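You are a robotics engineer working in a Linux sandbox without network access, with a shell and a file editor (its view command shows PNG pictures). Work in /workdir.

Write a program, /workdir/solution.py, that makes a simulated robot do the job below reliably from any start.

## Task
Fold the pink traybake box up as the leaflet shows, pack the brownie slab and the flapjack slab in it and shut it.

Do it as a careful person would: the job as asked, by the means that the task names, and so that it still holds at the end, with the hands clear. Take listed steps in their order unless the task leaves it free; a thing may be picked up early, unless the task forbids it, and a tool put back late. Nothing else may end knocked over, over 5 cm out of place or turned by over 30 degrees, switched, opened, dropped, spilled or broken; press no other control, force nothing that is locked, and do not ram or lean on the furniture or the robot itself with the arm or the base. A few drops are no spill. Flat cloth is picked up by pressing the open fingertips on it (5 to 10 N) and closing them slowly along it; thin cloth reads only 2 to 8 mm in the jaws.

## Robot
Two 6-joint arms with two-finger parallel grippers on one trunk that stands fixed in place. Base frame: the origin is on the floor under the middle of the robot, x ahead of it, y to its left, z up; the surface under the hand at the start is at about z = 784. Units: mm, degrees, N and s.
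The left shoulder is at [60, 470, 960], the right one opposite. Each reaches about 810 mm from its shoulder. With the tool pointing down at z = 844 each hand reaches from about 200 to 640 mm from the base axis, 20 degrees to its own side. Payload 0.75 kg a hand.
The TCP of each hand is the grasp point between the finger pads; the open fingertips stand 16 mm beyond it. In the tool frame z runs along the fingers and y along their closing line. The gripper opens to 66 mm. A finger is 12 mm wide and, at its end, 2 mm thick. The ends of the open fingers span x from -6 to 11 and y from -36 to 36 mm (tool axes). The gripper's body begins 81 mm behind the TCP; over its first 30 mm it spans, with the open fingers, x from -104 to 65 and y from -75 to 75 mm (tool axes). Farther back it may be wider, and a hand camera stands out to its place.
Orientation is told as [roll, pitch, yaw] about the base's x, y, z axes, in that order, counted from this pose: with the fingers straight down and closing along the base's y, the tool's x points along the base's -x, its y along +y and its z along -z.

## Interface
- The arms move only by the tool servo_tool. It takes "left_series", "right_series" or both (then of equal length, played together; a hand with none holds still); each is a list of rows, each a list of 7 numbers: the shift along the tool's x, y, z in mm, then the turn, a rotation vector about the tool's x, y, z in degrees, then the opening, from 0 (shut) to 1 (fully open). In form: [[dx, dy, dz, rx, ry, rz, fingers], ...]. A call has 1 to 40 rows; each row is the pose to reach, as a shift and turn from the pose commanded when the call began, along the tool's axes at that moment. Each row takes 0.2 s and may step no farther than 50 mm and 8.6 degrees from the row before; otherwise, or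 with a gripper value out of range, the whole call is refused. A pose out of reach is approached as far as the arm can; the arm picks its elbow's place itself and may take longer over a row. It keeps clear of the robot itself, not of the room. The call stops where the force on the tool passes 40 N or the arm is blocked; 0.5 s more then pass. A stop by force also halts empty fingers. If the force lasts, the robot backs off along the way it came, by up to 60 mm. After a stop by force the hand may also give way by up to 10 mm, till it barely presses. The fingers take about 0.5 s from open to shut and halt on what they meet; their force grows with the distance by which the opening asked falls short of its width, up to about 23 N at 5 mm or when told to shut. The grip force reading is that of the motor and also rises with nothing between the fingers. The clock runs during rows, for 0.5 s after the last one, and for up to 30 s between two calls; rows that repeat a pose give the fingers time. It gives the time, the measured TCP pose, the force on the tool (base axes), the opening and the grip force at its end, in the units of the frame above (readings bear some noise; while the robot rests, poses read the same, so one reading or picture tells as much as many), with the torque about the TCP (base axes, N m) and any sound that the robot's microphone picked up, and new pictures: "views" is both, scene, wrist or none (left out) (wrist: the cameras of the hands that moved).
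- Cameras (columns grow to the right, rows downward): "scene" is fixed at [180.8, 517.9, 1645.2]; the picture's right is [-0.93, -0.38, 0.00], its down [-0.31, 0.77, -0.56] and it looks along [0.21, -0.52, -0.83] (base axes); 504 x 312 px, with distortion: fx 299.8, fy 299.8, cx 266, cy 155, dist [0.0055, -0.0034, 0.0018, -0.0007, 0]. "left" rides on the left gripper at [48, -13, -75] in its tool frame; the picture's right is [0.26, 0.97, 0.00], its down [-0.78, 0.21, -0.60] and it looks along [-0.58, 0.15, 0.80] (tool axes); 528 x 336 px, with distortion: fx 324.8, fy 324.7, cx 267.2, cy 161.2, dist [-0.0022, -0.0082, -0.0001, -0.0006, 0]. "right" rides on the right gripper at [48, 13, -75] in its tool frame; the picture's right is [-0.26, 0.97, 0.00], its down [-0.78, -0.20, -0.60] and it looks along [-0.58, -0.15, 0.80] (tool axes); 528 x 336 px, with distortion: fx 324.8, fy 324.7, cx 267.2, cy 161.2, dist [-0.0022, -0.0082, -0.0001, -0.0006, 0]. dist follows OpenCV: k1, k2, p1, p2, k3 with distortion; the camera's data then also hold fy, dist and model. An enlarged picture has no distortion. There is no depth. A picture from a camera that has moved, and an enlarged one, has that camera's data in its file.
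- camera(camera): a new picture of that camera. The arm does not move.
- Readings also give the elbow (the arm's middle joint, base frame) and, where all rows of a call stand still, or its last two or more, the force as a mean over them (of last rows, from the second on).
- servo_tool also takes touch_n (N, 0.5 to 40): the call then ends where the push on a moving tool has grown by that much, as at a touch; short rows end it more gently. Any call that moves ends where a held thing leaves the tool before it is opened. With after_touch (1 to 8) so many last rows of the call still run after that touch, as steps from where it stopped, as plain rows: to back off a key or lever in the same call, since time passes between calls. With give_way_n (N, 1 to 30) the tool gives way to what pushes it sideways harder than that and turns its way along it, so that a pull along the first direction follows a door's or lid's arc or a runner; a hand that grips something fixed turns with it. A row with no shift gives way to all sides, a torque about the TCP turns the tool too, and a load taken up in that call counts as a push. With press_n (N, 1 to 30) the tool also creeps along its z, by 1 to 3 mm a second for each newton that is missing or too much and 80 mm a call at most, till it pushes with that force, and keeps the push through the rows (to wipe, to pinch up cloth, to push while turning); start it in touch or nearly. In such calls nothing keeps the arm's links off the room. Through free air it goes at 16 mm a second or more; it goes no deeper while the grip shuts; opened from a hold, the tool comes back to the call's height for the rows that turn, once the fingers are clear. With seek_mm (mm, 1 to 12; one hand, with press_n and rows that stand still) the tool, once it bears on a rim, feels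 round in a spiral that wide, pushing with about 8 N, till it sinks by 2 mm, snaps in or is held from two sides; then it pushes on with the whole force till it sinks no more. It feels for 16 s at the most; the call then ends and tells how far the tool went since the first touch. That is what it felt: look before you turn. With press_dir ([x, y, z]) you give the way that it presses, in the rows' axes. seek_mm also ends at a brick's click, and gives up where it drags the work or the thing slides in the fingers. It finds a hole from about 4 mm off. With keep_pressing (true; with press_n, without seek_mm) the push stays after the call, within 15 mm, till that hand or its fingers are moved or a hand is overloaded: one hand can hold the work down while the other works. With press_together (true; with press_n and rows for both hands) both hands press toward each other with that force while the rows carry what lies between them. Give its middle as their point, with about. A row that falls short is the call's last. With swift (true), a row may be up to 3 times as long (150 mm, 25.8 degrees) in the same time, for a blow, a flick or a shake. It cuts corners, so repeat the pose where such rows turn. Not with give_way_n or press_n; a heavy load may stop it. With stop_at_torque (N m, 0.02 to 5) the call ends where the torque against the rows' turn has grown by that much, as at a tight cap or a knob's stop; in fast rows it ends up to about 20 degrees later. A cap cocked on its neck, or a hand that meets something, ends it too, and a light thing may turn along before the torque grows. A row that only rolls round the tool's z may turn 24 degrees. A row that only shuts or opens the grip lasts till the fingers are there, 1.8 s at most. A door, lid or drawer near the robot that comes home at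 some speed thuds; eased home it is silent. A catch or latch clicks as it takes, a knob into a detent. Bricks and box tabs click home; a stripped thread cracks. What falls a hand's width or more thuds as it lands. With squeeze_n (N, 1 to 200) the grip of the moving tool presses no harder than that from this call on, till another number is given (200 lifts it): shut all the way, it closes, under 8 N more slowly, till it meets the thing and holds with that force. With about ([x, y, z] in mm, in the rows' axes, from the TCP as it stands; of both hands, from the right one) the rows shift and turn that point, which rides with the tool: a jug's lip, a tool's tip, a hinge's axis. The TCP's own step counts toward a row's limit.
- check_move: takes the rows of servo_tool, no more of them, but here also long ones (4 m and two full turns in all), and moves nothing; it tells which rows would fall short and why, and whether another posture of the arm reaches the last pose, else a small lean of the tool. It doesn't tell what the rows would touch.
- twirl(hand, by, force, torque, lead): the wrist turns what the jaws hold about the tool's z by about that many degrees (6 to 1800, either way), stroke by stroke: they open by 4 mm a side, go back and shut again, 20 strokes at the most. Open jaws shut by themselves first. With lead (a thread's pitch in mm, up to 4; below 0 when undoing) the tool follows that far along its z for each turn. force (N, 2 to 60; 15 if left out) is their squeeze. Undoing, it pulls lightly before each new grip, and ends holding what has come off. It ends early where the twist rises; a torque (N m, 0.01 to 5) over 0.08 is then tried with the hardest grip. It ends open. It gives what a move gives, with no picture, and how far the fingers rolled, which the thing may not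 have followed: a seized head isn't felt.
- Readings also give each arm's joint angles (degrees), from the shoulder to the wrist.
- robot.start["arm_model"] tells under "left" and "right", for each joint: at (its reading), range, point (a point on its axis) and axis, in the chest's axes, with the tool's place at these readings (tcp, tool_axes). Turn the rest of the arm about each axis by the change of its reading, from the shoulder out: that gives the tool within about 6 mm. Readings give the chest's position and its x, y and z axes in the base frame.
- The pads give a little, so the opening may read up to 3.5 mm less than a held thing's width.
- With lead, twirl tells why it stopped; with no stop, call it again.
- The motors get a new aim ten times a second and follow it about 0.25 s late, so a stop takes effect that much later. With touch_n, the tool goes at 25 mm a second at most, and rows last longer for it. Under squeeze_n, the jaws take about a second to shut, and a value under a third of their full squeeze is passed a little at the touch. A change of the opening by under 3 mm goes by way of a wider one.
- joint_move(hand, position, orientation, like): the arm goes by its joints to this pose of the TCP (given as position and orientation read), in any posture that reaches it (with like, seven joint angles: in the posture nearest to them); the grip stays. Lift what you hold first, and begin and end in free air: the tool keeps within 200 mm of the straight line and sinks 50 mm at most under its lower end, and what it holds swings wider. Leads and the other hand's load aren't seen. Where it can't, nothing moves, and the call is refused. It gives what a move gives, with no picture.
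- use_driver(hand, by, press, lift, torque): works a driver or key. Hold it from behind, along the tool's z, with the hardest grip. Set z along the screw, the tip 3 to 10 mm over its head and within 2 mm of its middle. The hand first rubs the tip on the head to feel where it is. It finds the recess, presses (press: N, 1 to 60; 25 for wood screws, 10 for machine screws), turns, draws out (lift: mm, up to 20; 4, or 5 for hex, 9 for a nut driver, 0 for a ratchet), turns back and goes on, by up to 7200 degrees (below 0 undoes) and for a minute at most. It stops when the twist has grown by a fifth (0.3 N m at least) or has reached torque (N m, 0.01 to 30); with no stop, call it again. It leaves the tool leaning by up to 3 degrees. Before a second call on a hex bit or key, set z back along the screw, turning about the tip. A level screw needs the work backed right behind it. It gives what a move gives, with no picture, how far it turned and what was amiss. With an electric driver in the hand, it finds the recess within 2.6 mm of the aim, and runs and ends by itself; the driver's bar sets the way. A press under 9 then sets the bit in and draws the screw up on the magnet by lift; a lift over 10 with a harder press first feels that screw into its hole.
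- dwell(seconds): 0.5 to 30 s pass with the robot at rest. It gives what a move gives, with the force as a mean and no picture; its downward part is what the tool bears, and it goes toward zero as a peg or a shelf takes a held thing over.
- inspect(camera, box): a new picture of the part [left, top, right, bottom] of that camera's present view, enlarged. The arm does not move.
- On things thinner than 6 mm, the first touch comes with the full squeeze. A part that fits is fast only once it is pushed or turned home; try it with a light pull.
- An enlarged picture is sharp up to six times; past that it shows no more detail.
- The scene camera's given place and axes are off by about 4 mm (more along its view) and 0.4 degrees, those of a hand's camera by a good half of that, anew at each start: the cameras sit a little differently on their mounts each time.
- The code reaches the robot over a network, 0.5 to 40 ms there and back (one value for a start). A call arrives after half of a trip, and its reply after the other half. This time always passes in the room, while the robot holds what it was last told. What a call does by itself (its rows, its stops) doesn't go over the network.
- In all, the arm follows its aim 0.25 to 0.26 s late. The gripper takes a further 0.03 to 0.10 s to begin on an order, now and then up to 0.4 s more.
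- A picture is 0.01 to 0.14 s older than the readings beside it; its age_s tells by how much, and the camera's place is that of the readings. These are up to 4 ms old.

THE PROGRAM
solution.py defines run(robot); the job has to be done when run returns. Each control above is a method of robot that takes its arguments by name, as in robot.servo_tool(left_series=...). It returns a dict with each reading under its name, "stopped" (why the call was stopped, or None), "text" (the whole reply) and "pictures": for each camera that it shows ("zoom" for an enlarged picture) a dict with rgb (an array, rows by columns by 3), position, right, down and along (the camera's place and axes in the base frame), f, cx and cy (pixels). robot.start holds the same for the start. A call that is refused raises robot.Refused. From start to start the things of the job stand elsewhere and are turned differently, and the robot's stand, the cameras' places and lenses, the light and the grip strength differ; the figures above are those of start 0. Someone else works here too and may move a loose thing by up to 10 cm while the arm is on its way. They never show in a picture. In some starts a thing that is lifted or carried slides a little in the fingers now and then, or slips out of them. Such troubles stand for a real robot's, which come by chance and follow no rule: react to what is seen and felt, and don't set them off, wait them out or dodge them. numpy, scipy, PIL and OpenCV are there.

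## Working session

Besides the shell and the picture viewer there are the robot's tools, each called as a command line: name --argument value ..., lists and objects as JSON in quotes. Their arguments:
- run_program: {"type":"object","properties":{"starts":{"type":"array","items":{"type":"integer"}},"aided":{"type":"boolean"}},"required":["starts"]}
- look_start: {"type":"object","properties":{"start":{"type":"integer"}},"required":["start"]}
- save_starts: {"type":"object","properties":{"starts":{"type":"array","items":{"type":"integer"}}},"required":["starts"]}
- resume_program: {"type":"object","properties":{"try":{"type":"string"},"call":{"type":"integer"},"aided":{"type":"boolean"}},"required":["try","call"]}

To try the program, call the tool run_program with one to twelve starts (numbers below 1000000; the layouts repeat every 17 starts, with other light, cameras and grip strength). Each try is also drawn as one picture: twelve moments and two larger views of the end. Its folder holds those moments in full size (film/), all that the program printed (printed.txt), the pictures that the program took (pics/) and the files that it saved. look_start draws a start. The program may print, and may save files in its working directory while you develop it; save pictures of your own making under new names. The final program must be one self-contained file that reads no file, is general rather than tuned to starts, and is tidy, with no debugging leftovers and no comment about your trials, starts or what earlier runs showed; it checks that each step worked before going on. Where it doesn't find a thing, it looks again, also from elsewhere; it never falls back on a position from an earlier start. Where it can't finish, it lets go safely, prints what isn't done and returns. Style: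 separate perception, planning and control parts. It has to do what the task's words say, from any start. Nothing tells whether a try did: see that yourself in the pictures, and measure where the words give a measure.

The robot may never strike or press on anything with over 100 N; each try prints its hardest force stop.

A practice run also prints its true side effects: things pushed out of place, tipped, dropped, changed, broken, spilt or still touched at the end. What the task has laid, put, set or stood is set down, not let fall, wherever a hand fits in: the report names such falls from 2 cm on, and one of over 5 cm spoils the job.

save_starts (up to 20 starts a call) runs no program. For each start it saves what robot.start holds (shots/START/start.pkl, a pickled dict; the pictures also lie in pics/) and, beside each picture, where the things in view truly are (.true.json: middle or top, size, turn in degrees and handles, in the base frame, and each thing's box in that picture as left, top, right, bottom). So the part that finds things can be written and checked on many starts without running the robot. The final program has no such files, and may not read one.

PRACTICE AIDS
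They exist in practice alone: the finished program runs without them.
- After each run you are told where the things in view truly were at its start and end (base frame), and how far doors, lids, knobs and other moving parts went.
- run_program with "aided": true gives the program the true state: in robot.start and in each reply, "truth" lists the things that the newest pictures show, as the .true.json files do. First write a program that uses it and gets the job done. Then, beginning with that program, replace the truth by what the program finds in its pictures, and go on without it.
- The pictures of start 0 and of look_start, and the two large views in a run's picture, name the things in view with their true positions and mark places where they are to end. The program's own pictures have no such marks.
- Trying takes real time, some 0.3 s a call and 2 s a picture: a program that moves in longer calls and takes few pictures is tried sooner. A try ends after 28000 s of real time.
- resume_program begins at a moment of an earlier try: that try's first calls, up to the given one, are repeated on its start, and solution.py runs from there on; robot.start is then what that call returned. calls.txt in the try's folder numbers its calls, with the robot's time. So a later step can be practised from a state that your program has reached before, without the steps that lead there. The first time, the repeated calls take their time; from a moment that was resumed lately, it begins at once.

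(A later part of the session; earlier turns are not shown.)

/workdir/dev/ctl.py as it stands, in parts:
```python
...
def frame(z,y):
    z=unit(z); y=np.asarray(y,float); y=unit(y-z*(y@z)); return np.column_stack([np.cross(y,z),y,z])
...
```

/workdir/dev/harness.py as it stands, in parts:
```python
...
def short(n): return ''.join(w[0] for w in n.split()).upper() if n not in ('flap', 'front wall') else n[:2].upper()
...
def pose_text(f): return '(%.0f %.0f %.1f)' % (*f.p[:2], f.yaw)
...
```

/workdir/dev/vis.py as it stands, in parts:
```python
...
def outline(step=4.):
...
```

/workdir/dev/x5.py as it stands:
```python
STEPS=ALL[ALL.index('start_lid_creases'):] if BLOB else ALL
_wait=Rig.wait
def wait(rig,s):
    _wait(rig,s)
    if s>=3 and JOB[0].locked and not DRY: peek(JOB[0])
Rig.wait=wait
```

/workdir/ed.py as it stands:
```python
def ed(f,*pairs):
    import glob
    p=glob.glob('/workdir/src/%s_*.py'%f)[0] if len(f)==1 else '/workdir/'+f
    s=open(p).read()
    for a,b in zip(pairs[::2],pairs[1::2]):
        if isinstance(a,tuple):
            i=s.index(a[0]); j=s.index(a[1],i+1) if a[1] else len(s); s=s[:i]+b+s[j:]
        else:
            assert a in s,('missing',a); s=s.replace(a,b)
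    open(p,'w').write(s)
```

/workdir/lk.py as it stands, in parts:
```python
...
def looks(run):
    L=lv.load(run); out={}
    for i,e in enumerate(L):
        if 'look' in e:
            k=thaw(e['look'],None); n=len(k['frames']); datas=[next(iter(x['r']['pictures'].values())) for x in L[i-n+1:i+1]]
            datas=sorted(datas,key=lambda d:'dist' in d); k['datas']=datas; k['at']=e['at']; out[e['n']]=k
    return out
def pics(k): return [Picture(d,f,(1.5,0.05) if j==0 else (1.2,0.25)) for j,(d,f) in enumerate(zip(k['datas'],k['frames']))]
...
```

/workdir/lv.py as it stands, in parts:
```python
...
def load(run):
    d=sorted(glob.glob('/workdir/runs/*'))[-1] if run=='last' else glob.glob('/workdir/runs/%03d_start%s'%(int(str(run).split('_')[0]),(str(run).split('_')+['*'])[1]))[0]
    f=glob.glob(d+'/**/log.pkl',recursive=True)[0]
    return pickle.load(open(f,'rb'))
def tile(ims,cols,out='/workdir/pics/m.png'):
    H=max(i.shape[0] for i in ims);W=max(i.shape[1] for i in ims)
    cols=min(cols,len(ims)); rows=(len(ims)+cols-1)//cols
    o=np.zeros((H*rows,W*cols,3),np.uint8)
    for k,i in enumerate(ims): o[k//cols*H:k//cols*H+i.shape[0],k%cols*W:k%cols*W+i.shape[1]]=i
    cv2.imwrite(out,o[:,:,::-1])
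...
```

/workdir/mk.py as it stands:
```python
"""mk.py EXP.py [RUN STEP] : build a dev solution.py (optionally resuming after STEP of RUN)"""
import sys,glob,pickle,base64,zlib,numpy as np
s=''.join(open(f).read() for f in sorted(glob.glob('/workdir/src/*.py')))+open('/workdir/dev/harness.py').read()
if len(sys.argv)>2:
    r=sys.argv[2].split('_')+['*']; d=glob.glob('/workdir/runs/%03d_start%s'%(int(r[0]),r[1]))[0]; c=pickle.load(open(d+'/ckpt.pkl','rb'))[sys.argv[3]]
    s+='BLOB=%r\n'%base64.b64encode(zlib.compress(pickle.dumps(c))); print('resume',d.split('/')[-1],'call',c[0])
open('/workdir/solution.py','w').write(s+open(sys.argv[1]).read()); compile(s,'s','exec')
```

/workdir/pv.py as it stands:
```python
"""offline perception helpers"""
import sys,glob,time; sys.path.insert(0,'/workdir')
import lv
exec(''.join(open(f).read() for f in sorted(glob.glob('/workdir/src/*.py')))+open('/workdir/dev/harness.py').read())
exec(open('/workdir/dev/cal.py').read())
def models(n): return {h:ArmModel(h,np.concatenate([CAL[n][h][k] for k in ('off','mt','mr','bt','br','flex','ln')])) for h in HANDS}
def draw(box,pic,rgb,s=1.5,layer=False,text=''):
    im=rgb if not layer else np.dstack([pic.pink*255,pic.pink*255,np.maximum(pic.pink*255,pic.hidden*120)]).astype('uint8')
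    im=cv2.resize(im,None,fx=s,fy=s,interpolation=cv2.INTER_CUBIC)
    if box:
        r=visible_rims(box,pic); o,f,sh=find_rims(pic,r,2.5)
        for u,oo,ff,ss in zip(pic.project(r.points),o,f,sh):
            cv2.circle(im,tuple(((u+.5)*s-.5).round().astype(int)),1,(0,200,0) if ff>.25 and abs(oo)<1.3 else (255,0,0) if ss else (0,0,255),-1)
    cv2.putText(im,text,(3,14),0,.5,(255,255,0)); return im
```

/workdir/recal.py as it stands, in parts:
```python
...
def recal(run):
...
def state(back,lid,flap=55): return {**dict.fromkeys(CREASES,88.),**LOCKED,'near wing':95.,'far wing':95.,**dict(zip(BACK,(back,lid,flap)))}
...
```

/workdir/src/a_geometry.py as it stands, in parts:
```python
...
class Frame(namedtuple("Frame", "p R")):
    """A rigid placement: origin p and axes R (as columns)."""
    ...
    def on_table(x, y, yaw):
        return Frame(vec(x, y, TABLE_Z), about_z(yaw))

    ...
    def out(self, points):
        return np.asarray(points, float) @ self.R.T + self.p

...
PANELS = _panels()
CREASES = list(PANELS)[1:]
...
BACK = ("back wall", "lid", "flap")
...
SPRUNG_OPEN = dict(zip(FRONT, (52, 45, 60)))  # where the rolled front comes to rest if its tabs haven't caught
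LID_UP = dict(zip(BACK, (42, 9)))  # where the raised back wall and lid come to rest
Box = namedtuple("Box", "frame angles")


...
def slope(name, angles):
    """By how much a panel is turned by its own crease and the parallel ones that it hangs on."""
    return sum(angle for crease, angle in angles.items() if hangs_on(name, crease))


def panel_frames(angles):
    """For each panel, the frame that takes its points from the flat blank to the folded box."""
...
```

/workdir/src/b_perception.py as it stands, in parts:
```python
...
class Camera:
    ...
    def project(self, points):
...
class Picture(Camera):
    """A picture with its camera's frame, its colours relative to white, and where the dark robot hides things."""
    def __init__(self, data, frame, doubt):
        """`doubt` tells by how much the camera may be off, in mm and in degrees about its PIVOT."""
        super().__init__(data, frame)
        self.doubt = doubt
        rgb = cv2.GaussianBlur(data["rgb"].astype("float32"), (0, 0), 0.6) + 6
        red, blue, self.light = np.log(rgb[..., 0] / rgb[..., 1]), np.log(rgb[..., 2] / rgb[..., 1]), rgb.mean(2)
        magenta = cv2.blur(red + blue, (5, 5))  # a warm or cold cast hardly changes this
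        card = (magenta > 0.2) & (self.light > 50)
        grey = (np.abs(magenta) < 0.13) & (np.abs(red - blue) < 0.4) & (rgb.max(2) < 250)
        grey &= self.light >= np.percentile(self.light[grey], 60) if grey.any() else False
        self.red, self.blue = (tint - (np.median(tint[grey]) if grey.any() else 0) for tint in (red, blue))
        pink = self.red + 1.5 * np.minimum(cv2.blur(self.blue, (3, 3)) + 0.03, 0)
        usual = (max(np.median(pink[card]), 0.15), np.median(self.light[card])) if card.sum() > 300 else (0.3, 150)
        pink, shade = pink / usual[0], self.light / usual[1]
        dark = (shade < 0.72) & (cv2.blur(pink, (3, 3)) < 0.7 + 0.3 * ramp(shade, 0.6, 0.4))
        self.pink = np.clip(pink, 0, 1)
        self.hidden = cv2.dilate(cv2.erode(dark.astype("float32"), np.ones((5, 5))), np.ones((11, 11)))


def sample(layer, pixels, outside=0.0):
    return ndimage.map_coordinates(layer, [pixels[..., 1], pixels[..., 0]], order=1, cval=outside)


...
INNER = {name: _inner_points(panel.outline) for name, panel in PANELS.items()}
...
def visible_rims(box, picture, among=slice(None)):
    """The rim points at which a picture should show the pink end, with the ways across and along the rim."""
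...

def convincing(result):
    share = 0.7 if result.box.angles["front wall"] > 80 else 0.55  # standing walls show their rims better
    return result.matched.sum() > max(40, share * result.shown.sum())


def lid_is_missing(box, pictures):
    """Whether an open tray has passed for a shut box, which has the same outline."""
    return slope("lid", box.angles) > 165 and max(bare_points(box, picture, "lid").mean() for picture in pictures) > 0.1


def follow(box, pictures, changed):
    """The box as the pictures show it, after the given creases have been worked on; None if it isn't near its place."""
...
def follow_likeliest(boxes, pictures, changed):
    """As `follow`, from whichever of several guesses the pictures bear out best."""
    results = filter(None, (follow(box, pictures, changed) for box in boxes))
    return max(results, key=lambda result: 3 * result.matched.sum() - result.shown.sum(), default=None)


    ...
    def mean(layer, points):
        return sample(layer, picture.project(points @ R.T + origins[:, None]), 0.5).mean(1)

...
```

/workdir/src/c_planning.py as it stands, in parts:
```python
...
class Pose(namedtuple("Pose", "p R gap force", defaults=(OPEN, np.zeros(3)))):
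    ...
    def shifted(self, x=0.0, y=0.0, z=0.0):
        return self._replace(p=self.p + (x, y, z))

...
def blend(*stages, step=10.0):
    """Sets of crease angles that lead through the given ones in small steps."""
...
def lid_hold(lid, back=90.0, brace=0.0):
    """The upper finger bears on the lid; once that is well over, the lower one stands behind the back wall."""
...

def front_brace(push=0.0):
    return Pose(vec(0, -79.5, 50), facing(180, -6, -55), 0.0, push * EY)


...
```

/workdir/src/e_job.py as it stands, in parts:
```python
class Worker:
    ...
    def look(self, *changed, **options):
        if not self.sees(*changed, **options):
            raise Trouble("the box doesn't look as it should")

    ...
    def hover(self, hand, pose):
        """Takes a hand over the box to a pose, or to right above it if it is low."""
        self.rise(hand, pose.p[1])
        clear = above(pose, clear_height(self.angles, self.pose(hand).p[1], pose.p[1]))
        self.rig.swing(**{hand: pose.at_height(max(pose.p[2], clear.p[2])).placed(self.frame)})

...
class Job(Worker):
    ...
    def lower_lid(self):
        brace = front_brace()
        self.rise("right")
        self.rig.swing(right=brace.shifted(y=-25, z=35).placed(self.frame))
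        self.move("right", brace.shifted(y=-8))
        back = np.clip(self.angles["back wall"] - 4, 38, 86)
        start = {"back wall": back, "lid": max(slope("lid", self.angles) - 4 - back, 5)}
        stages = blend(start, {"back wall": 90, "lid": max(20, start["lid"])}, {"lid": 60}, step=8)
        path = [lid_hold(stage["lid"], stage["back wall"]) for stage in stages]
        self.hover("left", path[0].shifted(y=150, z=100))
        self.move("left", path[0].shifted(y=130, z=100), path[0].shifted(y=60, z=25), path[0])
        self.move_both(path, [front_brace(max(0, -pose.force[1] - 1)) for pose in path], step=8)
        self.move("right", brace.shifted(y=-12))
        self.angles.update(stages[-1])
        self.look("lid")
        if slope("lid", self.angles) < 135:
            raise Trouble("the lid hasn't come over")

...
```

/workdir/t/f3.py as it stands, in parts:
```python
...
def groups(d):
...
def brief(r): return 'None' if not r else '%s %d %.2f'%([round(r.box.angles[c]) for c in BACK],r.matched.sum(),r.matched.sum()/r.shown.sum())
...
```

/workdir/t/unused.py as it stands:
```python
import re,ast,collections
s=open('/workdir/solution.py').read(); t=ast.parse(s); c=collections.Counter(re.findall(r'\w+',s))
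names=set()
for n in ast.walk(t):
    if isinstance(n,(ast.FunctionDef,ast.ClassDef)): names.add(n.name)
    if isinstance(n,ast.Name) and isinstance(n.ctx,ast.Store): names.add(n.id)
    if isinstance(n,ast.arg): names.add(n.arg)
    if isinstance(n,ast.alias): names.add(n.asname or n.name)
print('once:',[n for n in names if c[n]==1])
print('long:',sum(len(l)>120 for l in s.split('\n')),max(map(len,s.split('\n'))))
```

```bash
cd /workdir; cat > t/f4.py <<'EOF'
import sys; sys.path.insert(0,"/workdir")
import pv
pv.convincing=lambda r:True
from lk import *
ims=[]
for run,n in (('80_0',497),('80_9',465)):
    k=looks(run)[n]; P=pics(k); r=follow_likeliest(k['boxes'],P,k['changed'])
    print(run,k['at'],pose_text(k['box'].frame),pose_text(r.box.frame),pose_text(k['true'].frame),r.matched.sum(),r.shown.sum(),[(short(c),round(k['box'].angles[c]),round(r.box.angles[c]),round(k['true'].angles[c])) for c in CREASES if abs(k['box'].angles[c]-k['true'].angles[c])>3])
    ims+=[draw(r.box,p,d['rgb'],0.85,False,str(n)) for d,p in zip(k['datas'],P)]
lv.tile(ims,3)
EOF
python3 t/f4.py; grep -n 'def tile' -A6 lv.py | grep imwrite; sed -n '/== raise_back/,/== fold_lid/p' runs/080_start0/out.txt runs/080_start9/out.txt | cut -c1-120
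```

```text
80_0 fold_lid_panels/bring_to/drag (405 -47 0.0) (401 -47 0.9) (401 -46 1.0) 136 250.0 [('WT', 90, 90, 94), ('IW', 90, 90, 87)]
80_9 pack_slab/bring_to/drag (397 70 0.0) (374 125 -11.6) (363 72 -11.3) 75 257.0 [('IW', 90, 90, 87), ('BW', 40, 40, 0), ('L', 11, 11, 0), ('NBE', 90, 90, 86)]
12-    cv2.imwrite(out,o[:,:,::-1])
== raise_back 406 t788
  410 grip_wal WT=94
  416 square_b FBE=85
  423 peek (395 70 1.3) BW=90 L=27 FL=19 NBE=90 FBE=90
  427 raise_ba BW=43 L=12? FL=16 FBE=86
== shove2 427 t839
== pack 427 t839
  428 pack_sla b none
  434 pack_sla b (-30 -297 81.2) ERR[0.4 5.4 0.  0.8] tilt 0
  437 sight_sl b (-31 -298 80.5) ERR[-0.3  4.9  0.   0.1] tilt 0
  439 sight_sl b (-31 -298 79.9) ERR[-0.9  5.   0.  -0.5] tilt 0
  453 sight_sl b (-30 1 1.2)
  457 pack_sla f none
  462 pack_sla f (117 -311 -43.6) ERR[-3.7  5.7  0.  -1.2] tilt 0
  468 sight_sl f (119 -314 -42.3) ERR[-1.3  2.8  0.   0.1] tilt 0
  470 sight_sl f (119 -314 -42.3) ERR[-0.9  3.3  0.   0.1] tilt 0
  483 sight_sl f (27 -0 -0.6)
== fold_lid_panels 486 t923
== raise_back 396 t788
  406 square_b FBE=85
  413 peek (402 79 -0.4) BW=90 L=27 FL=19 NBE=90 FBE=90
  417 raise_ba (404 82 -0.1) BW=43 L=12? FL=16 NBE=87 FBE=86
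== shove2 417 t838
  420 drag (371 153 -7.5) ERR[0.8 3.6 0.2] L=16?(-7~1)
  SHOVED
== pack 426 t857
  427 pack_sla b none
  428 pack_sla b none
  436 sight_sl b (63 -223 65.7) ERR[0.8 2.7 0.  0.3] tilt 0
  438 sight_sl b (63 -223 65.7) ERR[0.8 2.7 0.  0.3] tilt 0
  443 set_down L=11
  452 sight_sl b (-26 0 0.0)
  465 LOST
Trouble while trying to bring the box within reach: the box doesn't look as it should
  474 bring_to (365 74 -11.4) L=3(+3~1) FBE=86
  484 drag (395 69 -0.4)
  485 pack_sla f (220 -165 -47.1) ERR[0.3 2.5 0.  0.2] tilt 0
  491 sight_sl f (221 -165 -47.1) ERR[1.6 2.9 0.  0.2] tilt 0
  493 sight_sl f (221 -164 -47.7) ERR[ 1.2  3.3  0.  -0.4] tilt 0
  507 sight_sl f (30 -1 -0.6) ERR[-0.3  3.2 -0.2 -0.2] tilt 0
== fold_lid_panels 510 t983
```

```bash
cd /workdir; grep -n 'def tile' lv.py; python3 - <<'EOF'
import sys; sys.path.insert(0,'/workdir')
import lv
for run,a,b in (('80_9',452,466),('80_9',417,421),('80_0',486,498)):
    for e in lv.load(run):
        if a<=e['n']<=b: print(run,e['n'],e['call'],e['at'],{h:(x['p'].round().tolist(),x['F'].round().tolist()) for h,x in e.get('arms',{}).items()})
EOF
```

```text
7:def tile(ims,cols,out='/workdir/pics/m.png'):
80_9 452 camera set_down/sight_from_above/sight_slab {}
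80_9 453 camera pack/pack_slab/set_down {}
80_9 454 camera pack/pack_slab/set_down {}
80_9 455 inspect pack/pack_slab/set_down {}
80_9 456 servo_tool bring_to/drag/hover {}
80_9 457 servo_tool bring_to/drag/hover {}
80_9 458 servo_tool bring_to/drag/hover {'right': ([46.0, -578.0, 219.0], [0.0, 0.0, 0.0])}
80_9 459 servo_tool drag/hold/hover {}
80_9 460 servo_tool drag/hold/hover {'left': ([0.0, 170.0, 222.0], [0.0, 0.0, 0.0])}
80_9 461 camera bring_to/drag/hold {}
80_9 462 inspect bring_to/drag/hold {}
80_9 463 servo_tool bring_to/drag/hold {'left': ([0.0, 173.0, 4.0], [0.0, 0.0, -12.0])}
80_9 464 servo_tool pack_slab/bring_to/drag {'left': ([13.0, 91.0, 4.0], [0.0, 0.0, -12.0])}
80_9 465 inspect pack_slab/bring_to/drag {}
80_9 466 servo_tool pack_slab/bring_to/back_off {}
80_9 417 inspect raise_back {}
80_9 418 servo_tool bring_to/drag {'right': ([-48.0, -4.0, 34.0], [0.0, 0.0, -5.0])}
80_9 419 camera bring_to/drag {}
80_9 420 inspect bring_to/drag {}
80_9 421 servo_tool back_off/hover {'left': ([-66.0, 271.0, 231.0], [0.0, 0.0, 0.0])}
80_0 486 inspect pack/pack_slab/set_down {}
80_0 487 servo_tool drag/grip_wall/hover {}
80_0 488 servo_tool drag/grip_wall/hover {}
80_0 489 servo_tool drag/grip_wall/hover {'right': ([-3.0, -73.0, 87.0], [0.0, 0.0, 0.0])}
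80_0 490 camera bring_to/drag/grip_wall {}
80_0 491 camera bring_to/drag/grip_wall {}
80_0 492 inspect bring_to/drag/grip_wall {}
80_0 493 servo_tool bring_to/drag/grip_wall {'right': ([-3.0, -74.0, 34.0], [0.0, 0.0, 0.0])}
80_0 494 servo_tool bring_to/drag/grip_wall {'right': ([-3.0, -73.0, 35.0], [0.0, 0.0, -5.0])}
80_0 495 servo_tool fold_lid_panels/bring_to/drag {'right': ([0.0, -188.0, 34.0], [0.0, 0.0, -5.0])}
80_0 496 camera fold_lid_panels/bring_to/drag {}
80_0 497 inspect fold_lid_panels/bring_to/drag {}
80_0 498 servo_tool bring_to/back_off/hover {'left': ([-65.0, 477.0, 226.0], [0.0, 0.0, 0.0])}
```

View /workdir/pics/m.png

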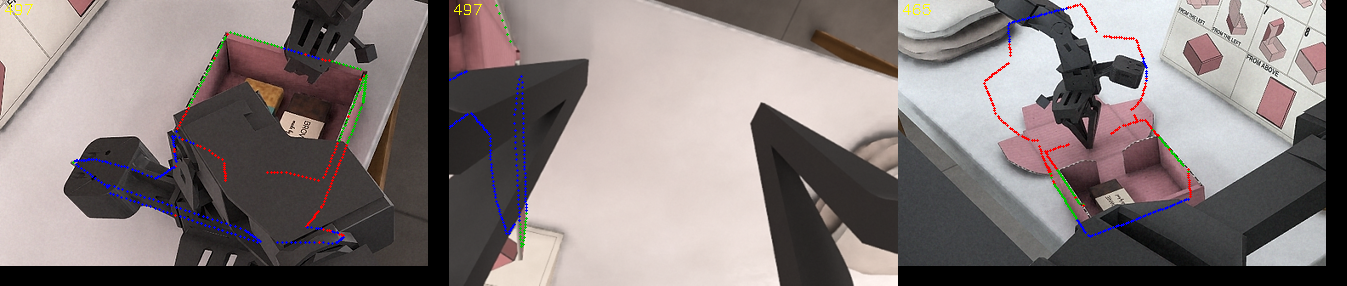

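```bash
cd /workdir; cat > t/lookcmp.py <<'EOF'
import sys; sys.path.insert(0,"/workdir")
from lk import *
import os
from multiprocessing import Pool
def err(b,t,ch): return (round(float(np.linalg.norm(b.frame.p-t.frame.p)),1),round(float(max([abs(b.angles[c]-t.angles[c]) for c in ch]+[0])))) if b and t else None
def one(d):
    run='%d_%s'%(int(os.path.basename(d)[:3]),d.split('start')[-1]); o=[]
    for n,k in looks(run).items():
        P=pics(k); r=follow_likeliest(k.get('boxes',[k['box']]),P,k['changed'])
        o.append((k['at'].split('/')[-1],run,n,r and int(r.matched.sum()),r and round(float(r.matched.sum()/r.shown.sum()),2),err(k['got'],k['true'],k['changed']),err(r and r.box,k['true'],k['changed'])))
    return o
ds=sorted(glob.glob('/workdir/runs/080_start*'))
with Pool(2) as p: R=sum(p.map(one,ds,1),[])
print(len(R))
for r in R:
    if not r[3] or r[4]<.72 or r[3]<120 or not r[5] or not r[6] or abs(r[5][0]-r[6][0])>1 or abs(r[5][1]-r[6][1])>3: print(r)
print([(r[3],r[4]) for r in R if r[0]=='raise_back'])
print([(r[3],r[4]) for r in R if r[0]=='lower_lid'])
EOF
cat > /tmp/e.py <<'EOF'
import sys; sys.path.insert(0,'/workdir')
from ed import ed
ed('b',('def convincing','def lid_is_missing'),'''def convincing(result):
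    return result.matched.sum() > max(40, 0.55 * result.shown.sum())


''','''        self.pink = np.clip(pink, 0, 1)
''','''        dark |= (self.light < 0.45 * np.percentile(self.light, 92)) & (cv2.blur(pink, (3, 3)) < 0.35)
        self.pink = np.clip(pink, 0, 1)
''')
ed('c','''def front_brace(''','''def lid_sweep(angles):
    """The fingers come in low behind the lid, wherever that stands, and push it most of the way over."""
    lowest = {"back wall": 38, "lid": 7}
    back = np.clip(angles["back wall"] - 4, lowest["back wall"], 86)
    lid = max(slope("lid", angles) - 4 - back, lowest["lid"])
    stages = blend(lowest, {"back wall": back, "lid": lid}, {"back wall": 90, "lid": max(20, lid)}, LID_OVER, step=8)
    return [lid_hold(stage["lid"], stage["back wall"]) for stage in stages]


def front_brace(''')
ed('a','''lid come to rest
''','''lid come to rest
LID_OVER = dict(zip(BACK, (90, 60)))  # where they are held while the flap is bent in
''')
ed('e',('''        back = np.clip(self.angles["back wall"] - 4''','''        self.hover("left", path[0].shifted(y=150'''),'''        path = lid_sweep(self.angles)
''','self.angles.update(stages[-1])','self.angles.update(LID_OVER)')
EOF
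python3 /tmp/e.py; awk 'length>120' src/*.py; sed -n '/def lower_lid/,/def tuck_flap/p' src/e_job.py; time OMP_NUM_THREADS=1 python3 t/lookcmp.py
```

```text
    def lower_lid(self):
        brace = front_brace()
        self.rise("right")
        self.rig.swing(right=brace.shifted(y=-25, z=35).placed(self.frame))
        self.move("right", brace.shifted(y=-8))
        path = lid_sweep(self.angles)
        self.hover("left", path[0].shifted(y=150, z=100))
        self.move("left", path[0].shifted(y=130, z=100), path[0].shifted(y=60, z=25), path[0])
        self.move_both(path, [front_brace(max(0, -pose.force[1] - 1)) for pose in path], step=8)
        self.move("right", brace.shifted(y=-12))
        self.angles.update(LID_OVER)
        self.look("lid")
        if slope("lid", self.angles) < 135:
            raise Trouble("the lid hasn't come over")

    def tuck_flap(self):
577
('drag', '80_0', 497, 128, 0.96, None, (1.0, 0))
('drag', '80_1', 490, 206, 0.92, (1.8, 0), (4.0, 0))
('press_lid', '80_1', 596, 167, 0.76, (3.2, 2), (5.0, 23))
('drag', '80_12', 88, 237, 0.69, (0.4, 0), (0.4, 0))
('press_lid', '80_12', 602, None, None, (5.3, 3), None)
('lower_lid', '80_13', 564, None, None, None, None)
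('lower_lid', '80_13', 588, None, None, None, None)
('lower_lid', '80_13', 610, None, None, None, None)
('drag', '80_3', 204, 219, 0.69, (0.6, 0), (0.6, 0))
('pinch', '80_3', 210, 242, 0.7, (0.5, 0), (0.5, 0))
('pinch', '80_3', 245, 117, 0.77, (0.8, 0), (0.8, 0))
('drag', '80_5', 88, 251, 0.71, (0.6, 0), (0.6, 0))
('pinch', '80_5', 214, 272, 0.67, (1.1, 0), (1.1, 0))
('pinch', '80_5', 226, 235, 0.7, (0.8, 0), (0.8, 0))
('drag', '80_9', 465, None, None, None, None)
[(434, 0.93), (547, 0.94), (356, 0.93), (396, 0.9), (383, 0.86), (434, 0.88), (363, 0.91), (403, 0.93), (386, 0.88), (408, 0.76), (365, 0.93), (344, 0.89), (380, 0.91), (407, 0.88), (473, 0.94), (376, 0.92), (344, 0.87), (410, 0.88), (367, 0.92), (385, 0.89)]
[(188, 0.82), (203, 0.98), (223, 0.92), (206, 0.91), (175, 0.92), (177, 0.91), (None, None), (None, None), (None, None), (200, 0.99), (176, 0.72), (156, 0.94), (155, 0.91), (228, 0.75), (155, 0.93)]
real	4m33.469s
user	8m30.409s
sys	0m0.646s
```

```bash
cd /workdir; cat > t/f5.py <<'EOF'
import sys; sys.path.insert(0,"/workdir")
from lk import *
ims=[]
for run,n in (('80_1',490),('80_1',596),('80_12',602),('80_5',652)):
    k=looks(run)[n]; P=[Picture(d,f,(1.2,.25) if 'dist' in d else (1.5,.05)) for d,f in zip(k['datas'],k['frames'])]; r=follow_likeliest(k['boxes'],P,k['changed'])
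    print(run,k['at'],pose_text(k['true'].frame),r and (pose_text(r.box.frame),r.matched.sum(),r.shown.sum(),[(short(c),round(r.box.angles[c]),round(k['true'].angles[c])) for c in BACK]))
    if n>500:
        b=k['box']; r2=follow_likeliest([b,b._replace(angles={**b.angles,**dict(zip(BACK,(51,52,50)))})],P,k['changed']); print('   two guesses',pose_text(r2.box.frame),r2.matched.sum(),r2.shown.sum(),[round(r2.box.angles[c]) for c in BACK])
    ims+=[draw(r.box if r else k['true'],p,d['rgb'],0.75,l,str(n)) for d,p in zip(k['datas'],P) for l in (False,True)]
lv.tile(ims,4)
EOF
python3 t/f5.py
```

```text
80_1 fold_lid_panels/bring_to/drag (403 -46 0.1) ('(403 -42 0.0)', np.int64(206), np.float64(225.0), [('BW', 41, 42), ('L', 11, 11), ('FL', 17, 16)])
80_1 shut/press_lid (402 -52 0.6) ('(405 -56 0.7)', np.int64(165), np.float64(223.0), [('BW', 37, 51), ('L', 66, 52), ('FL', 76, 51)])
   two guesses (404 -49 0.5) 199 220.0 [52, 52, 54]
80_12 shut/press_lid (400 -57 0.9) None
   two guesses (400 -53 0.9) 174 196.0 [53, 51, 50]
80_5 shut/press_lid (399 -61 2.2) ('(399 -58 2.1)', np.int64(198), np.float64(229.0), [('BW', 53, 51), ('L', 51, 52), ('FL', 51, 50)])
   two guesses (399 -58 2.1) 198 229.0 [53, 51, 51]
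```

View /workdir/pics/m.png

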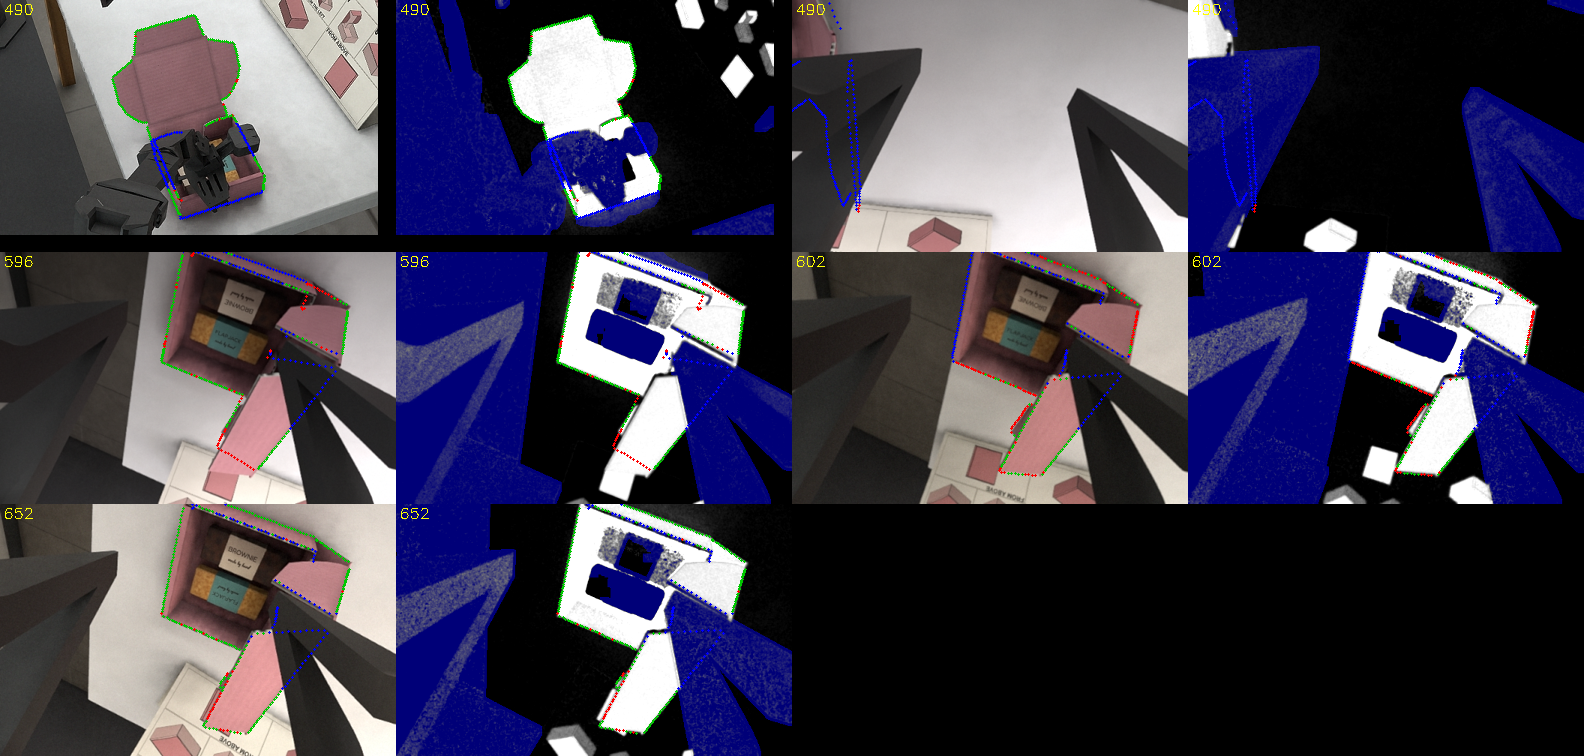

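```bash
cd /workdir; cat > /tmp/e.py <<'EOF'
import sys; sys.path.insert(0,'/workdir')
from ed import ed
ed('b','''        dark |= (self.light < 0.45 * np.percentile(self.light, 92)) & (cv2.blur(pink, (3, 3)) < 0.35)
''','''        colourless = np.abs(cv2.blur(self.red, (5, 5))) + np.abs(cv2.blur(self.blue, (5, 5))) < 0.12
        dark |= colourless & (self.light < 0.45 * np.percentile(self.light, 92))
''',('def bare_points','        rims = visible_rims(box, picture, among)'),'''def support(box, pictures, crease, among):
    """For each panel, how well the pictures bear out the chosen rims; the crease's own panel also has to look pink."""
    scores = np.zeros(len(PANELS))
    inner = points_inside(box, crease)
    for picture in pictures:
        pixels = picture.project(inner)
        bare = (sample(picture.pink, pixels) < 0.3) & (sample(picture.hidden, pixels, 1.0) == 0)
        scores[list(PANELS).index(crease)] -= 0.3 * bare.sum()
''','''def support(box''','''def points_inside(box, name):
    return box.frame.out(panel_frames(box.angles)[name].out(INNER[name]))


def support(box''',('def lid_is_missing','def follow(box'),'''def lid_is_missing(box, pictures):
    """Whether the box seems shut, yet no picture shows its lid pink all over: an open tray has the same outline."""
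    pink = [np.mean(sample(picture.pink, picture.project(points_inside(box, "lid"))) > 0.3) for picture in pictures]
    return slope("lid", box.angles) > 170 and max(pink) < 0.85


'''))
ed('a','''the flap is bent in
''','''the flap is bent in
LID_SPRUNG = dict(zip(BACK, (51, 52, 50)))  # where they spring back to if the flap hasn't gone in
''')
ed('e','''        self.look(*BACK, close_up=True)  # from afar, the front wall's edge can pass for that of a lid left ajar
''','''        # From afar, the front wall's edge can pass for that of a lid left ajar.
        self.look(*BACK, guesses=(LID_SPRUNG, {}), close_up=True)
''')
EOF
python3 /tmp/e.py; awk 'length>120' src/*.py; python3 t/f5.py | cut -c1-170; cat > t/f6.py <<'EOF'
import sys; sys.path.insert(0,"/workdir"); sys.path.insert(0,"/workdir/t")
from f3 import *
def one(d):
    pic=recal(d); G,j=groups(d); P=lambda i:[pic(n) for n in G[i]]
    b=follow(Box(Frame.on_table(402,-47,0),state(0,3,60)),P(j-2),[]).box; o=d[-6:]
    g=b._replace(angles={**b.angles,**LID_OVER,'flap':54}); r=follow(g,P(j+1 if '903778' in d else -2),['lid']); o+=' LOW '+brief(r); b=r.box if r else g
    g=b._replace(angles={**b.angles,**dict.fromkeys(BACK,90)}); r=follow_likeliest([g._replace(angles={**g.angles,**LID_SPRUNG}),g],P(-1),list(BACK)); o+=' SHUT '+brief(r)
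    p=P(-1)[0]; f=Frame.on_table(433,-113,-.5) if '903778' in d else r.box.frame
    return o+' pink %.2f'%np.mean(sample(p.pink,p.project(points_inside(g._replace(frame=f),'lid')))>.3)
with Pool(2) as p:
    for o in p.imap(one,sorted(glob.glob('/workdir/runs/07[89]_start*'))): print(o,flush=True)
EOF
OMP_NUM_THREADS=1 python3 t/f6.py; python3 t/f4.py | cut -c1-110
```

```text
80_1 fold_lid_panels/bring_to/drag (403 -46 0.1) ('(403 -42 0.0)', np.int64(206), np.float64(225.0), [('BW', 41, 42), ('L', 11, 11), ('FL', 17, 16)])
80_1 shut/press_lid (402 -52 0.6) ('(405 -56 0.7)', np.int64(165), np.float64(223.0), [('BW', 37, 51), ('L', 66, 52), ('FL', 76, 51)])
   two guesses (404 -49 0.5) 199 220.0 [52, 52, 54]
80_12 shut/press_lid (400 -57 0.9) None
   two guesses (400 -53 0.9) 174 196.0 [53, 51, 50]
80_5 shut/press_lid (399 -61 2.2) ('(399 -58 2.1)', np.int64(198), np.float64(229.0), [('BW', 53, 51), ('L', 51, 52), ('FL', 51, 50)])
   two guesses (399 -58 2.1) 198 229.0 [53, 51, 51]
80_0 fold_lid_panels/bring_to/drag (405 -47 0.0) (401 -47 0.9) (401 -46 1.0) 128 134.0 [('WT', 90, 90, 94), ('
80_9 pack_slab/bring_to/drag (397 70 0.0) (374 125 -11.6) (363 72 -11.3) 75 257.0 [('IW', 90, 90, 87), ('BW', 
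  File "/tmp/e.py", line 24
    '''))
        ^
SyntaxError: unmatched ')'
multiprocessing.pool.RemoteTraceback: 
"""
Traceback (most recent call last):
  File "/workdir/t/f6.py", line 7, in one
    g=b._replace(angles={**b.angles,**dict.fromkeys(BACK,90)}); r=follow_likeliest([g._replace(angles={**g.angles,**LID_SPRUNG}),g],P(-1),list(BACK)); o+=' SHUT '+brief(r)
                                                                                                                    ^^^^^^^^^^
NameError: name 'LID_SPRUNG' is not defined
"""

The above exception was the direct cause of the following exception:

Traceback (most recent call last):
  File "/workdir/t/f6.py", line 11, in <module>
    for o in p.imap(one,sorted(glob.glob('/workdir/runs/07[89]_start*'))): print(o,flush=True)
             ~~~~~~^^^^^^^^^^^^^^^^^^^^^^^^^^^^^^^^^^^^^^^^^^^^^^^^^^^^^^
NameError: name 'LID_SPRUNG' is not defined
```

```bash
cd /workdir; sed -i "24s/'''))/''')/" /tmp/e.py; python3 /tmp/e.py && { awk 'length>120' src/*.py; python3 t/f5.py | grep two; OMP_NUM_THREADS=1 python3 t/f6.py; python3 t/f4.py | cut -c1-110; }
```

```text
   two guesses (403 -49 0.5) 201 221.0 [52, 51, 54]
   two guesses (400 -53 0.9) 179 205.0 [53, 51, 50]
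   two guesses (399 -58 2.1) 198 229.0 [53, 51, 51]
art166 LOW [91, 58, 56] 202 0.94 SHUT [90, 90, -30] 172 0.93 pink 0.97
art167 LOW [91, 60, 54] 173 0.88 SHUT [89, 90, 82] 212 0.99 pink 0.99
art168 LOW [91, 59, 56] 236 0.92 SHUT [89, 91, 68] 196 0.99 pink 0.99
art169 LOW [91, 61, 55] 180 0.95 SHUT [89, 91, 59] 229 0.96 pink 0.97
art170 LOW [90, 60, 53] 224 0.94 SHUT [90, 90, 68] 208 0.97 pink 0.97
art171 LOW [90, 61, 54] 164 0.96 SHUT [90, 90, 60] 243 0.97 pink 0.99
art172 LOW [91, 59, 54] 198 0.95 SHUT [90, 90, 69] 206 0.97 pink 0.95
art173 LOW [91, 60, 56] 212 0.93 SHUT [89, 91, 60] 223 0.99 pink 0.97
art174 LOW [91, 61, 57] 203 0.90 SHUT [90, 90, 90] 207 0.96 pink 0.97
art175 LOW [91, 60, 57] 211 0.92 SHUT [89, 91, 62] 205 0.97 pink 0.97
art176 LOW [91, 60, 54] 248 0.94 SHUT [90, 90, 59] 233 0.96 pink 0.98
art177 LOW [91, 60, 55] 259 0.89 SHUT [90, 90, 64] 212 0.94 pink 0.97
art178 LOW [90, 62, 54] 181 0.97 SHUT [90, 90, 60] 227 0.96 pink 0.97
art179 LOW [90, 57, 54] 140 0.92 SHUT [89, 90, 82] 207 0.98 pink 0.96
art180 LOW [90, 61, 53] 192 0.94 SHUT [90, 90, 59] 224 0.98 pink 0.97
art181 LOW [91, 59, 56] 232 0.95 SHUT [89, 91, 68] 189 0.96 pink 0.97
art182 LOW [90, 60, 58] 139 0.99 SHUT [90, 91, -36] 168 0.97 pink 0.97
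art183 LOW [91, 60, 56] 209 0.92 SHUT [89, 91, -36] 162 0.96 pink 0.97
274906 LOW [90, 58, 53] 139 0.90 SHUT [89, 91, 66] 205 0.97 pink 0.97
t50321 LOW [91, 60, 54] 161 0.91 SHUT [90, 90, 60] 231 0.94 pink 0.98
618453 LOW [91, 59, 56] 223 0.93 SHUT [89, 91, 60] 222 0.97 pink 0.98
903778 LOW [89, 79, 54] 114 0.58 SHUT [13, 45, 60] 144 0.87 pink 0.68
80_0 fold_lid_panels/bring_to/drag (405 -47 0.0) (401 -47 0.9) (401 -46 1.0) 129 134.0 [('WT', 90, 90, 94), ('
80_9 pack_slab/bring_to/drag (397 70 0.0) (374 125 -11.6) (363 72 -11.3) 75 257.0 [('IW', 90, 90, 87), ('BW', 
```

```bash
cd /workdir; cat > /tmp/e.py <<'EOF'
import sys; sys.path.insert(0,'/workdir')
from ed import ed
ed('e','''        return slope("lid", self.angles) > 173 and self.angles["back wall"] > 80 and self.angles["flap"] > 40
''','''        """The flap can't be seen now, but the lid only stays down once that is in."""
        return slope("lid", self.angles) > 173 and self.angles["back wall"] > 80
''','''        path = lid_sweep(self.angles)
''','''        path, expected = lid_sweep(self.angles), max(slope("lid", self.angles), slope("lid", LID_OVER))
''','''        if slope("lid", self.angles) < 135:''','''        if abs(slope("lid", self.angles) - expected) > 13:''')
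EOF
python3 /tmp/e.py; python3 mk.py dev/x5.py; python3 dry.py 5 | tail -6; python3 dry.py 13 | tail -2; cat src/*.py > solution.py; awk 'length>120' solution.py; python3 t/unused.py; OMP_NUM_THREADS=1 python3 t/lookcmp.py; mkdir -p keep/r81; cp src/*.py keep/r81/; diff <(cat keep/r78/*.py) solution.py
```

```text
   raise_back/lift_lid l:FL=-4
== shut 0 t1069
   shut/lower_lid l.palmz=15
   shut/lower_lid l.palmz=15 r:FR=0
== back_off 0 t1123
== end 0 t1131
== back_off 0 t1126
== end 0 t1135
once: ['run']
long: 0 120
577
('drag', '80_0', 497, 129, 0.96, None, (1.0, 0))
('look_at_front', '80_1', 362, 253, 0.95, (1.8, 6), (2.0, 51))
('drag', '80_1', 490, 206, 0.92, (1.8, 0), (4.0, 0))
('press_lid', '80_1', 596, 199, 0.82, (3.2, 2), (4.6, 12))
('drag', '80_12', 88, 237, 0.69, (0.4, 0), (0.4, 0))
('lower_lid', '80_13', 564, None, None, None, None)
('lower_lid', '80_13', 588, 166, 0.56, None, (29.4, 27))
('lower_lid', '80_13', 610, None, None, None, None)
('drag', '80_3', 204, 219, 0.69, (0.6, 0), (0.6, 0))
('pinch', '80_3', 210, 242, 0.7, (0.5, 0), (0.5, 0))
('pinch', '80_3', 245, 117, 0.77, (0.8, 0), (0.8, 0))
('look_at_front', '80_3', 391, 310, 0.94, (1.8, 43), (2.4, 14))
('drag', '80_5', 88, 251, 0.71, (0.6, 0), (0.6, 0))
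('pinch', '80_5', 214, 272, 0.67, (1.1, 0), (1.1, 0))
('pinch', '80_5', 226, 235, 0.7, (0.8, 0), (0.8, 0))
('drag', '80_9', 465, None, None, None, None)
[(434, 0.93), (551, 0.95), (360, 0.93), (400, 0.89), (383, 0.86), (437, 0.88), (368, 0.92), (409, 0.93), (386, 0.88), (408, 0.76), (365, 0.93), (344, 0.89), (383, 0.91), (404, 0.87), (473, 0.94), (373, 0.92), (344, 0.87), (410, 0.88), (367, 0.92), (385, 0.89)]
[(188, 0.82), (201, 0.97), (227, 0.92), (206, 0.91), (175, 0.92), (177, 0.91), (None, None), (166, 0.56), (None, None), (200, 0.99), (176, 0.72), (156, 0.94), (155, 0.91), (228, 0.75), (155, 0.93)]
149a150,152
> LID_UP = dict(zip(BACK, (42, 9)))  # where the raised back wall and lid come to rest
> LID_OVER = dict(zip(BACK, (90, 60)))  # where they are held while the flap is bent in
> LID_SPRUNG = dict(zip(BACK, (51, 52, 50)))  # where they spring back to if the flap hasn't gone in
379a383,384
>         colourless = np.abs(cv2.blur(self.red, (5, 5))) + np.abs(cv2.blur(self.blue, (5, 5))) < 0.12
>         dark |= colourless & (self.light < 0.45 * np.percentile(self.light, 92))
491a497,500
> def points_inside(box, name):
>     return box.frame.out(panel_frames(box.angles)[name].out(INNER[name]))
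> 
> 
495c504
<     inner = box.frame.out(panel_frames(box.angles)[crease].out(INNER[crease]))
---
>     inner = points_inside(box, crease)
518a528,530
>     def above_table(by):
>         return panel_frames(turned(by).angles)[crease].out(lifted(PANELS[crease].outline, 0))[:, 2].min() > -15
> 
522c534
<     turns = np.array([by for by in np.arange(-210, 210, 3.5) if low < now + by < high or by == 0])
---
>     turns = np.array([by for by in np.arange(-210, 210, 3.5) if low < now + by < high and above_table(by) or by == 0])
598a611,616
> def lid_is_missing(box, pictures):
>     """Whether the box seems shut, yet no picture shows its lid pink all over: an open tray has the same outline."""
>     pink = [np.mean(sample(picture.pink, picture.project(points_inside(box, "lid"))) > 0.3) for picture in pictures]
>     return slope("lid", box.angles) > 170 and max(pink) < 0.85
> 
> 
612c630
<     return best if convincing(best) else None
---
>     return best if convincing(best) and not lid_is_missing(best.box, pictures) else None
1184a1203,1211
> def lid_sweep(angles):
>     """The fingers come in low behind the lid, wherever that stands, and push it most of the way over."""
>     lowest = {"back wall": 38, "lid": 7}
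>     back = np.clip(angles["back wall"] - 4, lowest["back wall"], 86)
>     lid = max(slope("lid", angles) - 4 - back, lowest["lid"])
>     stages = blend(lowest, {"back wall": back, "lid": lid}, {"back wall": 90, "lid": max(20, lid)}, LID_OVER, step=8)
>     return [lid_hold(stage["lid"], stage["back wall"]) for stage in stages]
> 
> 
1486c1513,1514
<         for y in (40, 150, -50):
---
>         guesses = [{}, self.last_seen] + [LID_UP] * ("back wall" in changed)
>         for y in (40, 150, -50, -120):
1488c1516
<             if self.sees(*changed, guesses=({}, self.last_seen)):
---
>             if self.sees(*changed, guesses=guesses):
1884,1885c1912,1914
<             self.angles.update(zip(BACK, (42, 9)))
<             self.look_whether_folded(*BACK)
---
>             self.angles.update(LID_UP)
>             self.hover("left", vantage(110, 250))
>             self.look_whether_folded(*(BACK if by_flap else BACK[:2]))
1908c1937
<         self.look(*BACK)
---
>         self.look("back wall", "lid")
2017c2046,2047
<         return slope("lid", self.angles) > 173 and self.angles["back wall"] > 80 and self.angles["flap"] > 40
---
>         """The flap can't be seen now, but the lid only stays down once that is in."""
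>         return slope("lid", self.angles) > 173 and self.angles["back wall"] > 80
2033,2035c2063
<         start = {"back wall": np.clip(self.angles["back wall"] - 4, 38, 86), "lid": self.angles["lid"]}
<         stages = blend(start, {"back wall": 90, "lid": max(20, start["lid"])}, {"lid": 60}, step=8)
<         path = [lid_hold(stage["lid"], stage["back wall"]) for stage in stages]
---
>         path, expected = lid_sweep(self.angles), max(slope("lid", self.angles), slope("lid", LID_OVER))
2040,2041c2068,2071
<         self.angles.update(stages[-1])
<         self.sees("lid", "flap")
---
>         self.angles.update(LID_OVER)
>         self.look("lid")
>         if abs(slope("lid", self.angles) - expected) > 13:
>             raise Trouble("the lid hasn't come over")
2063c2093,2094
<         self.look(*BACK, close_up=True)  # from afar, the front wall's edge can pass for that of a lid left ajar
---
>         # From afar, the front wall's edge can pass for that of a lid left ajar.
>         self.look(*BACK, guesses=(LID_SPRUNG, {}), close_up=True)
```

```bash
cd /workdir; python3 lk.py 80_1 362 | tr ';' '\n' | grep -E 'FR |WT |IW |look_at'; cmp <(cat src/*.py) solution.py && echo clean
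```

```text
362 lock_front/lock_tabs/look_at_front ['front wall', 'wall top', 'inner wall'] (np.int64(253), np.float64(266.0))
   FR prior 90 got 89 true 90
   WT prior 90 got 44 true 95
   IW prior 90 got 59 true 84
clean
```

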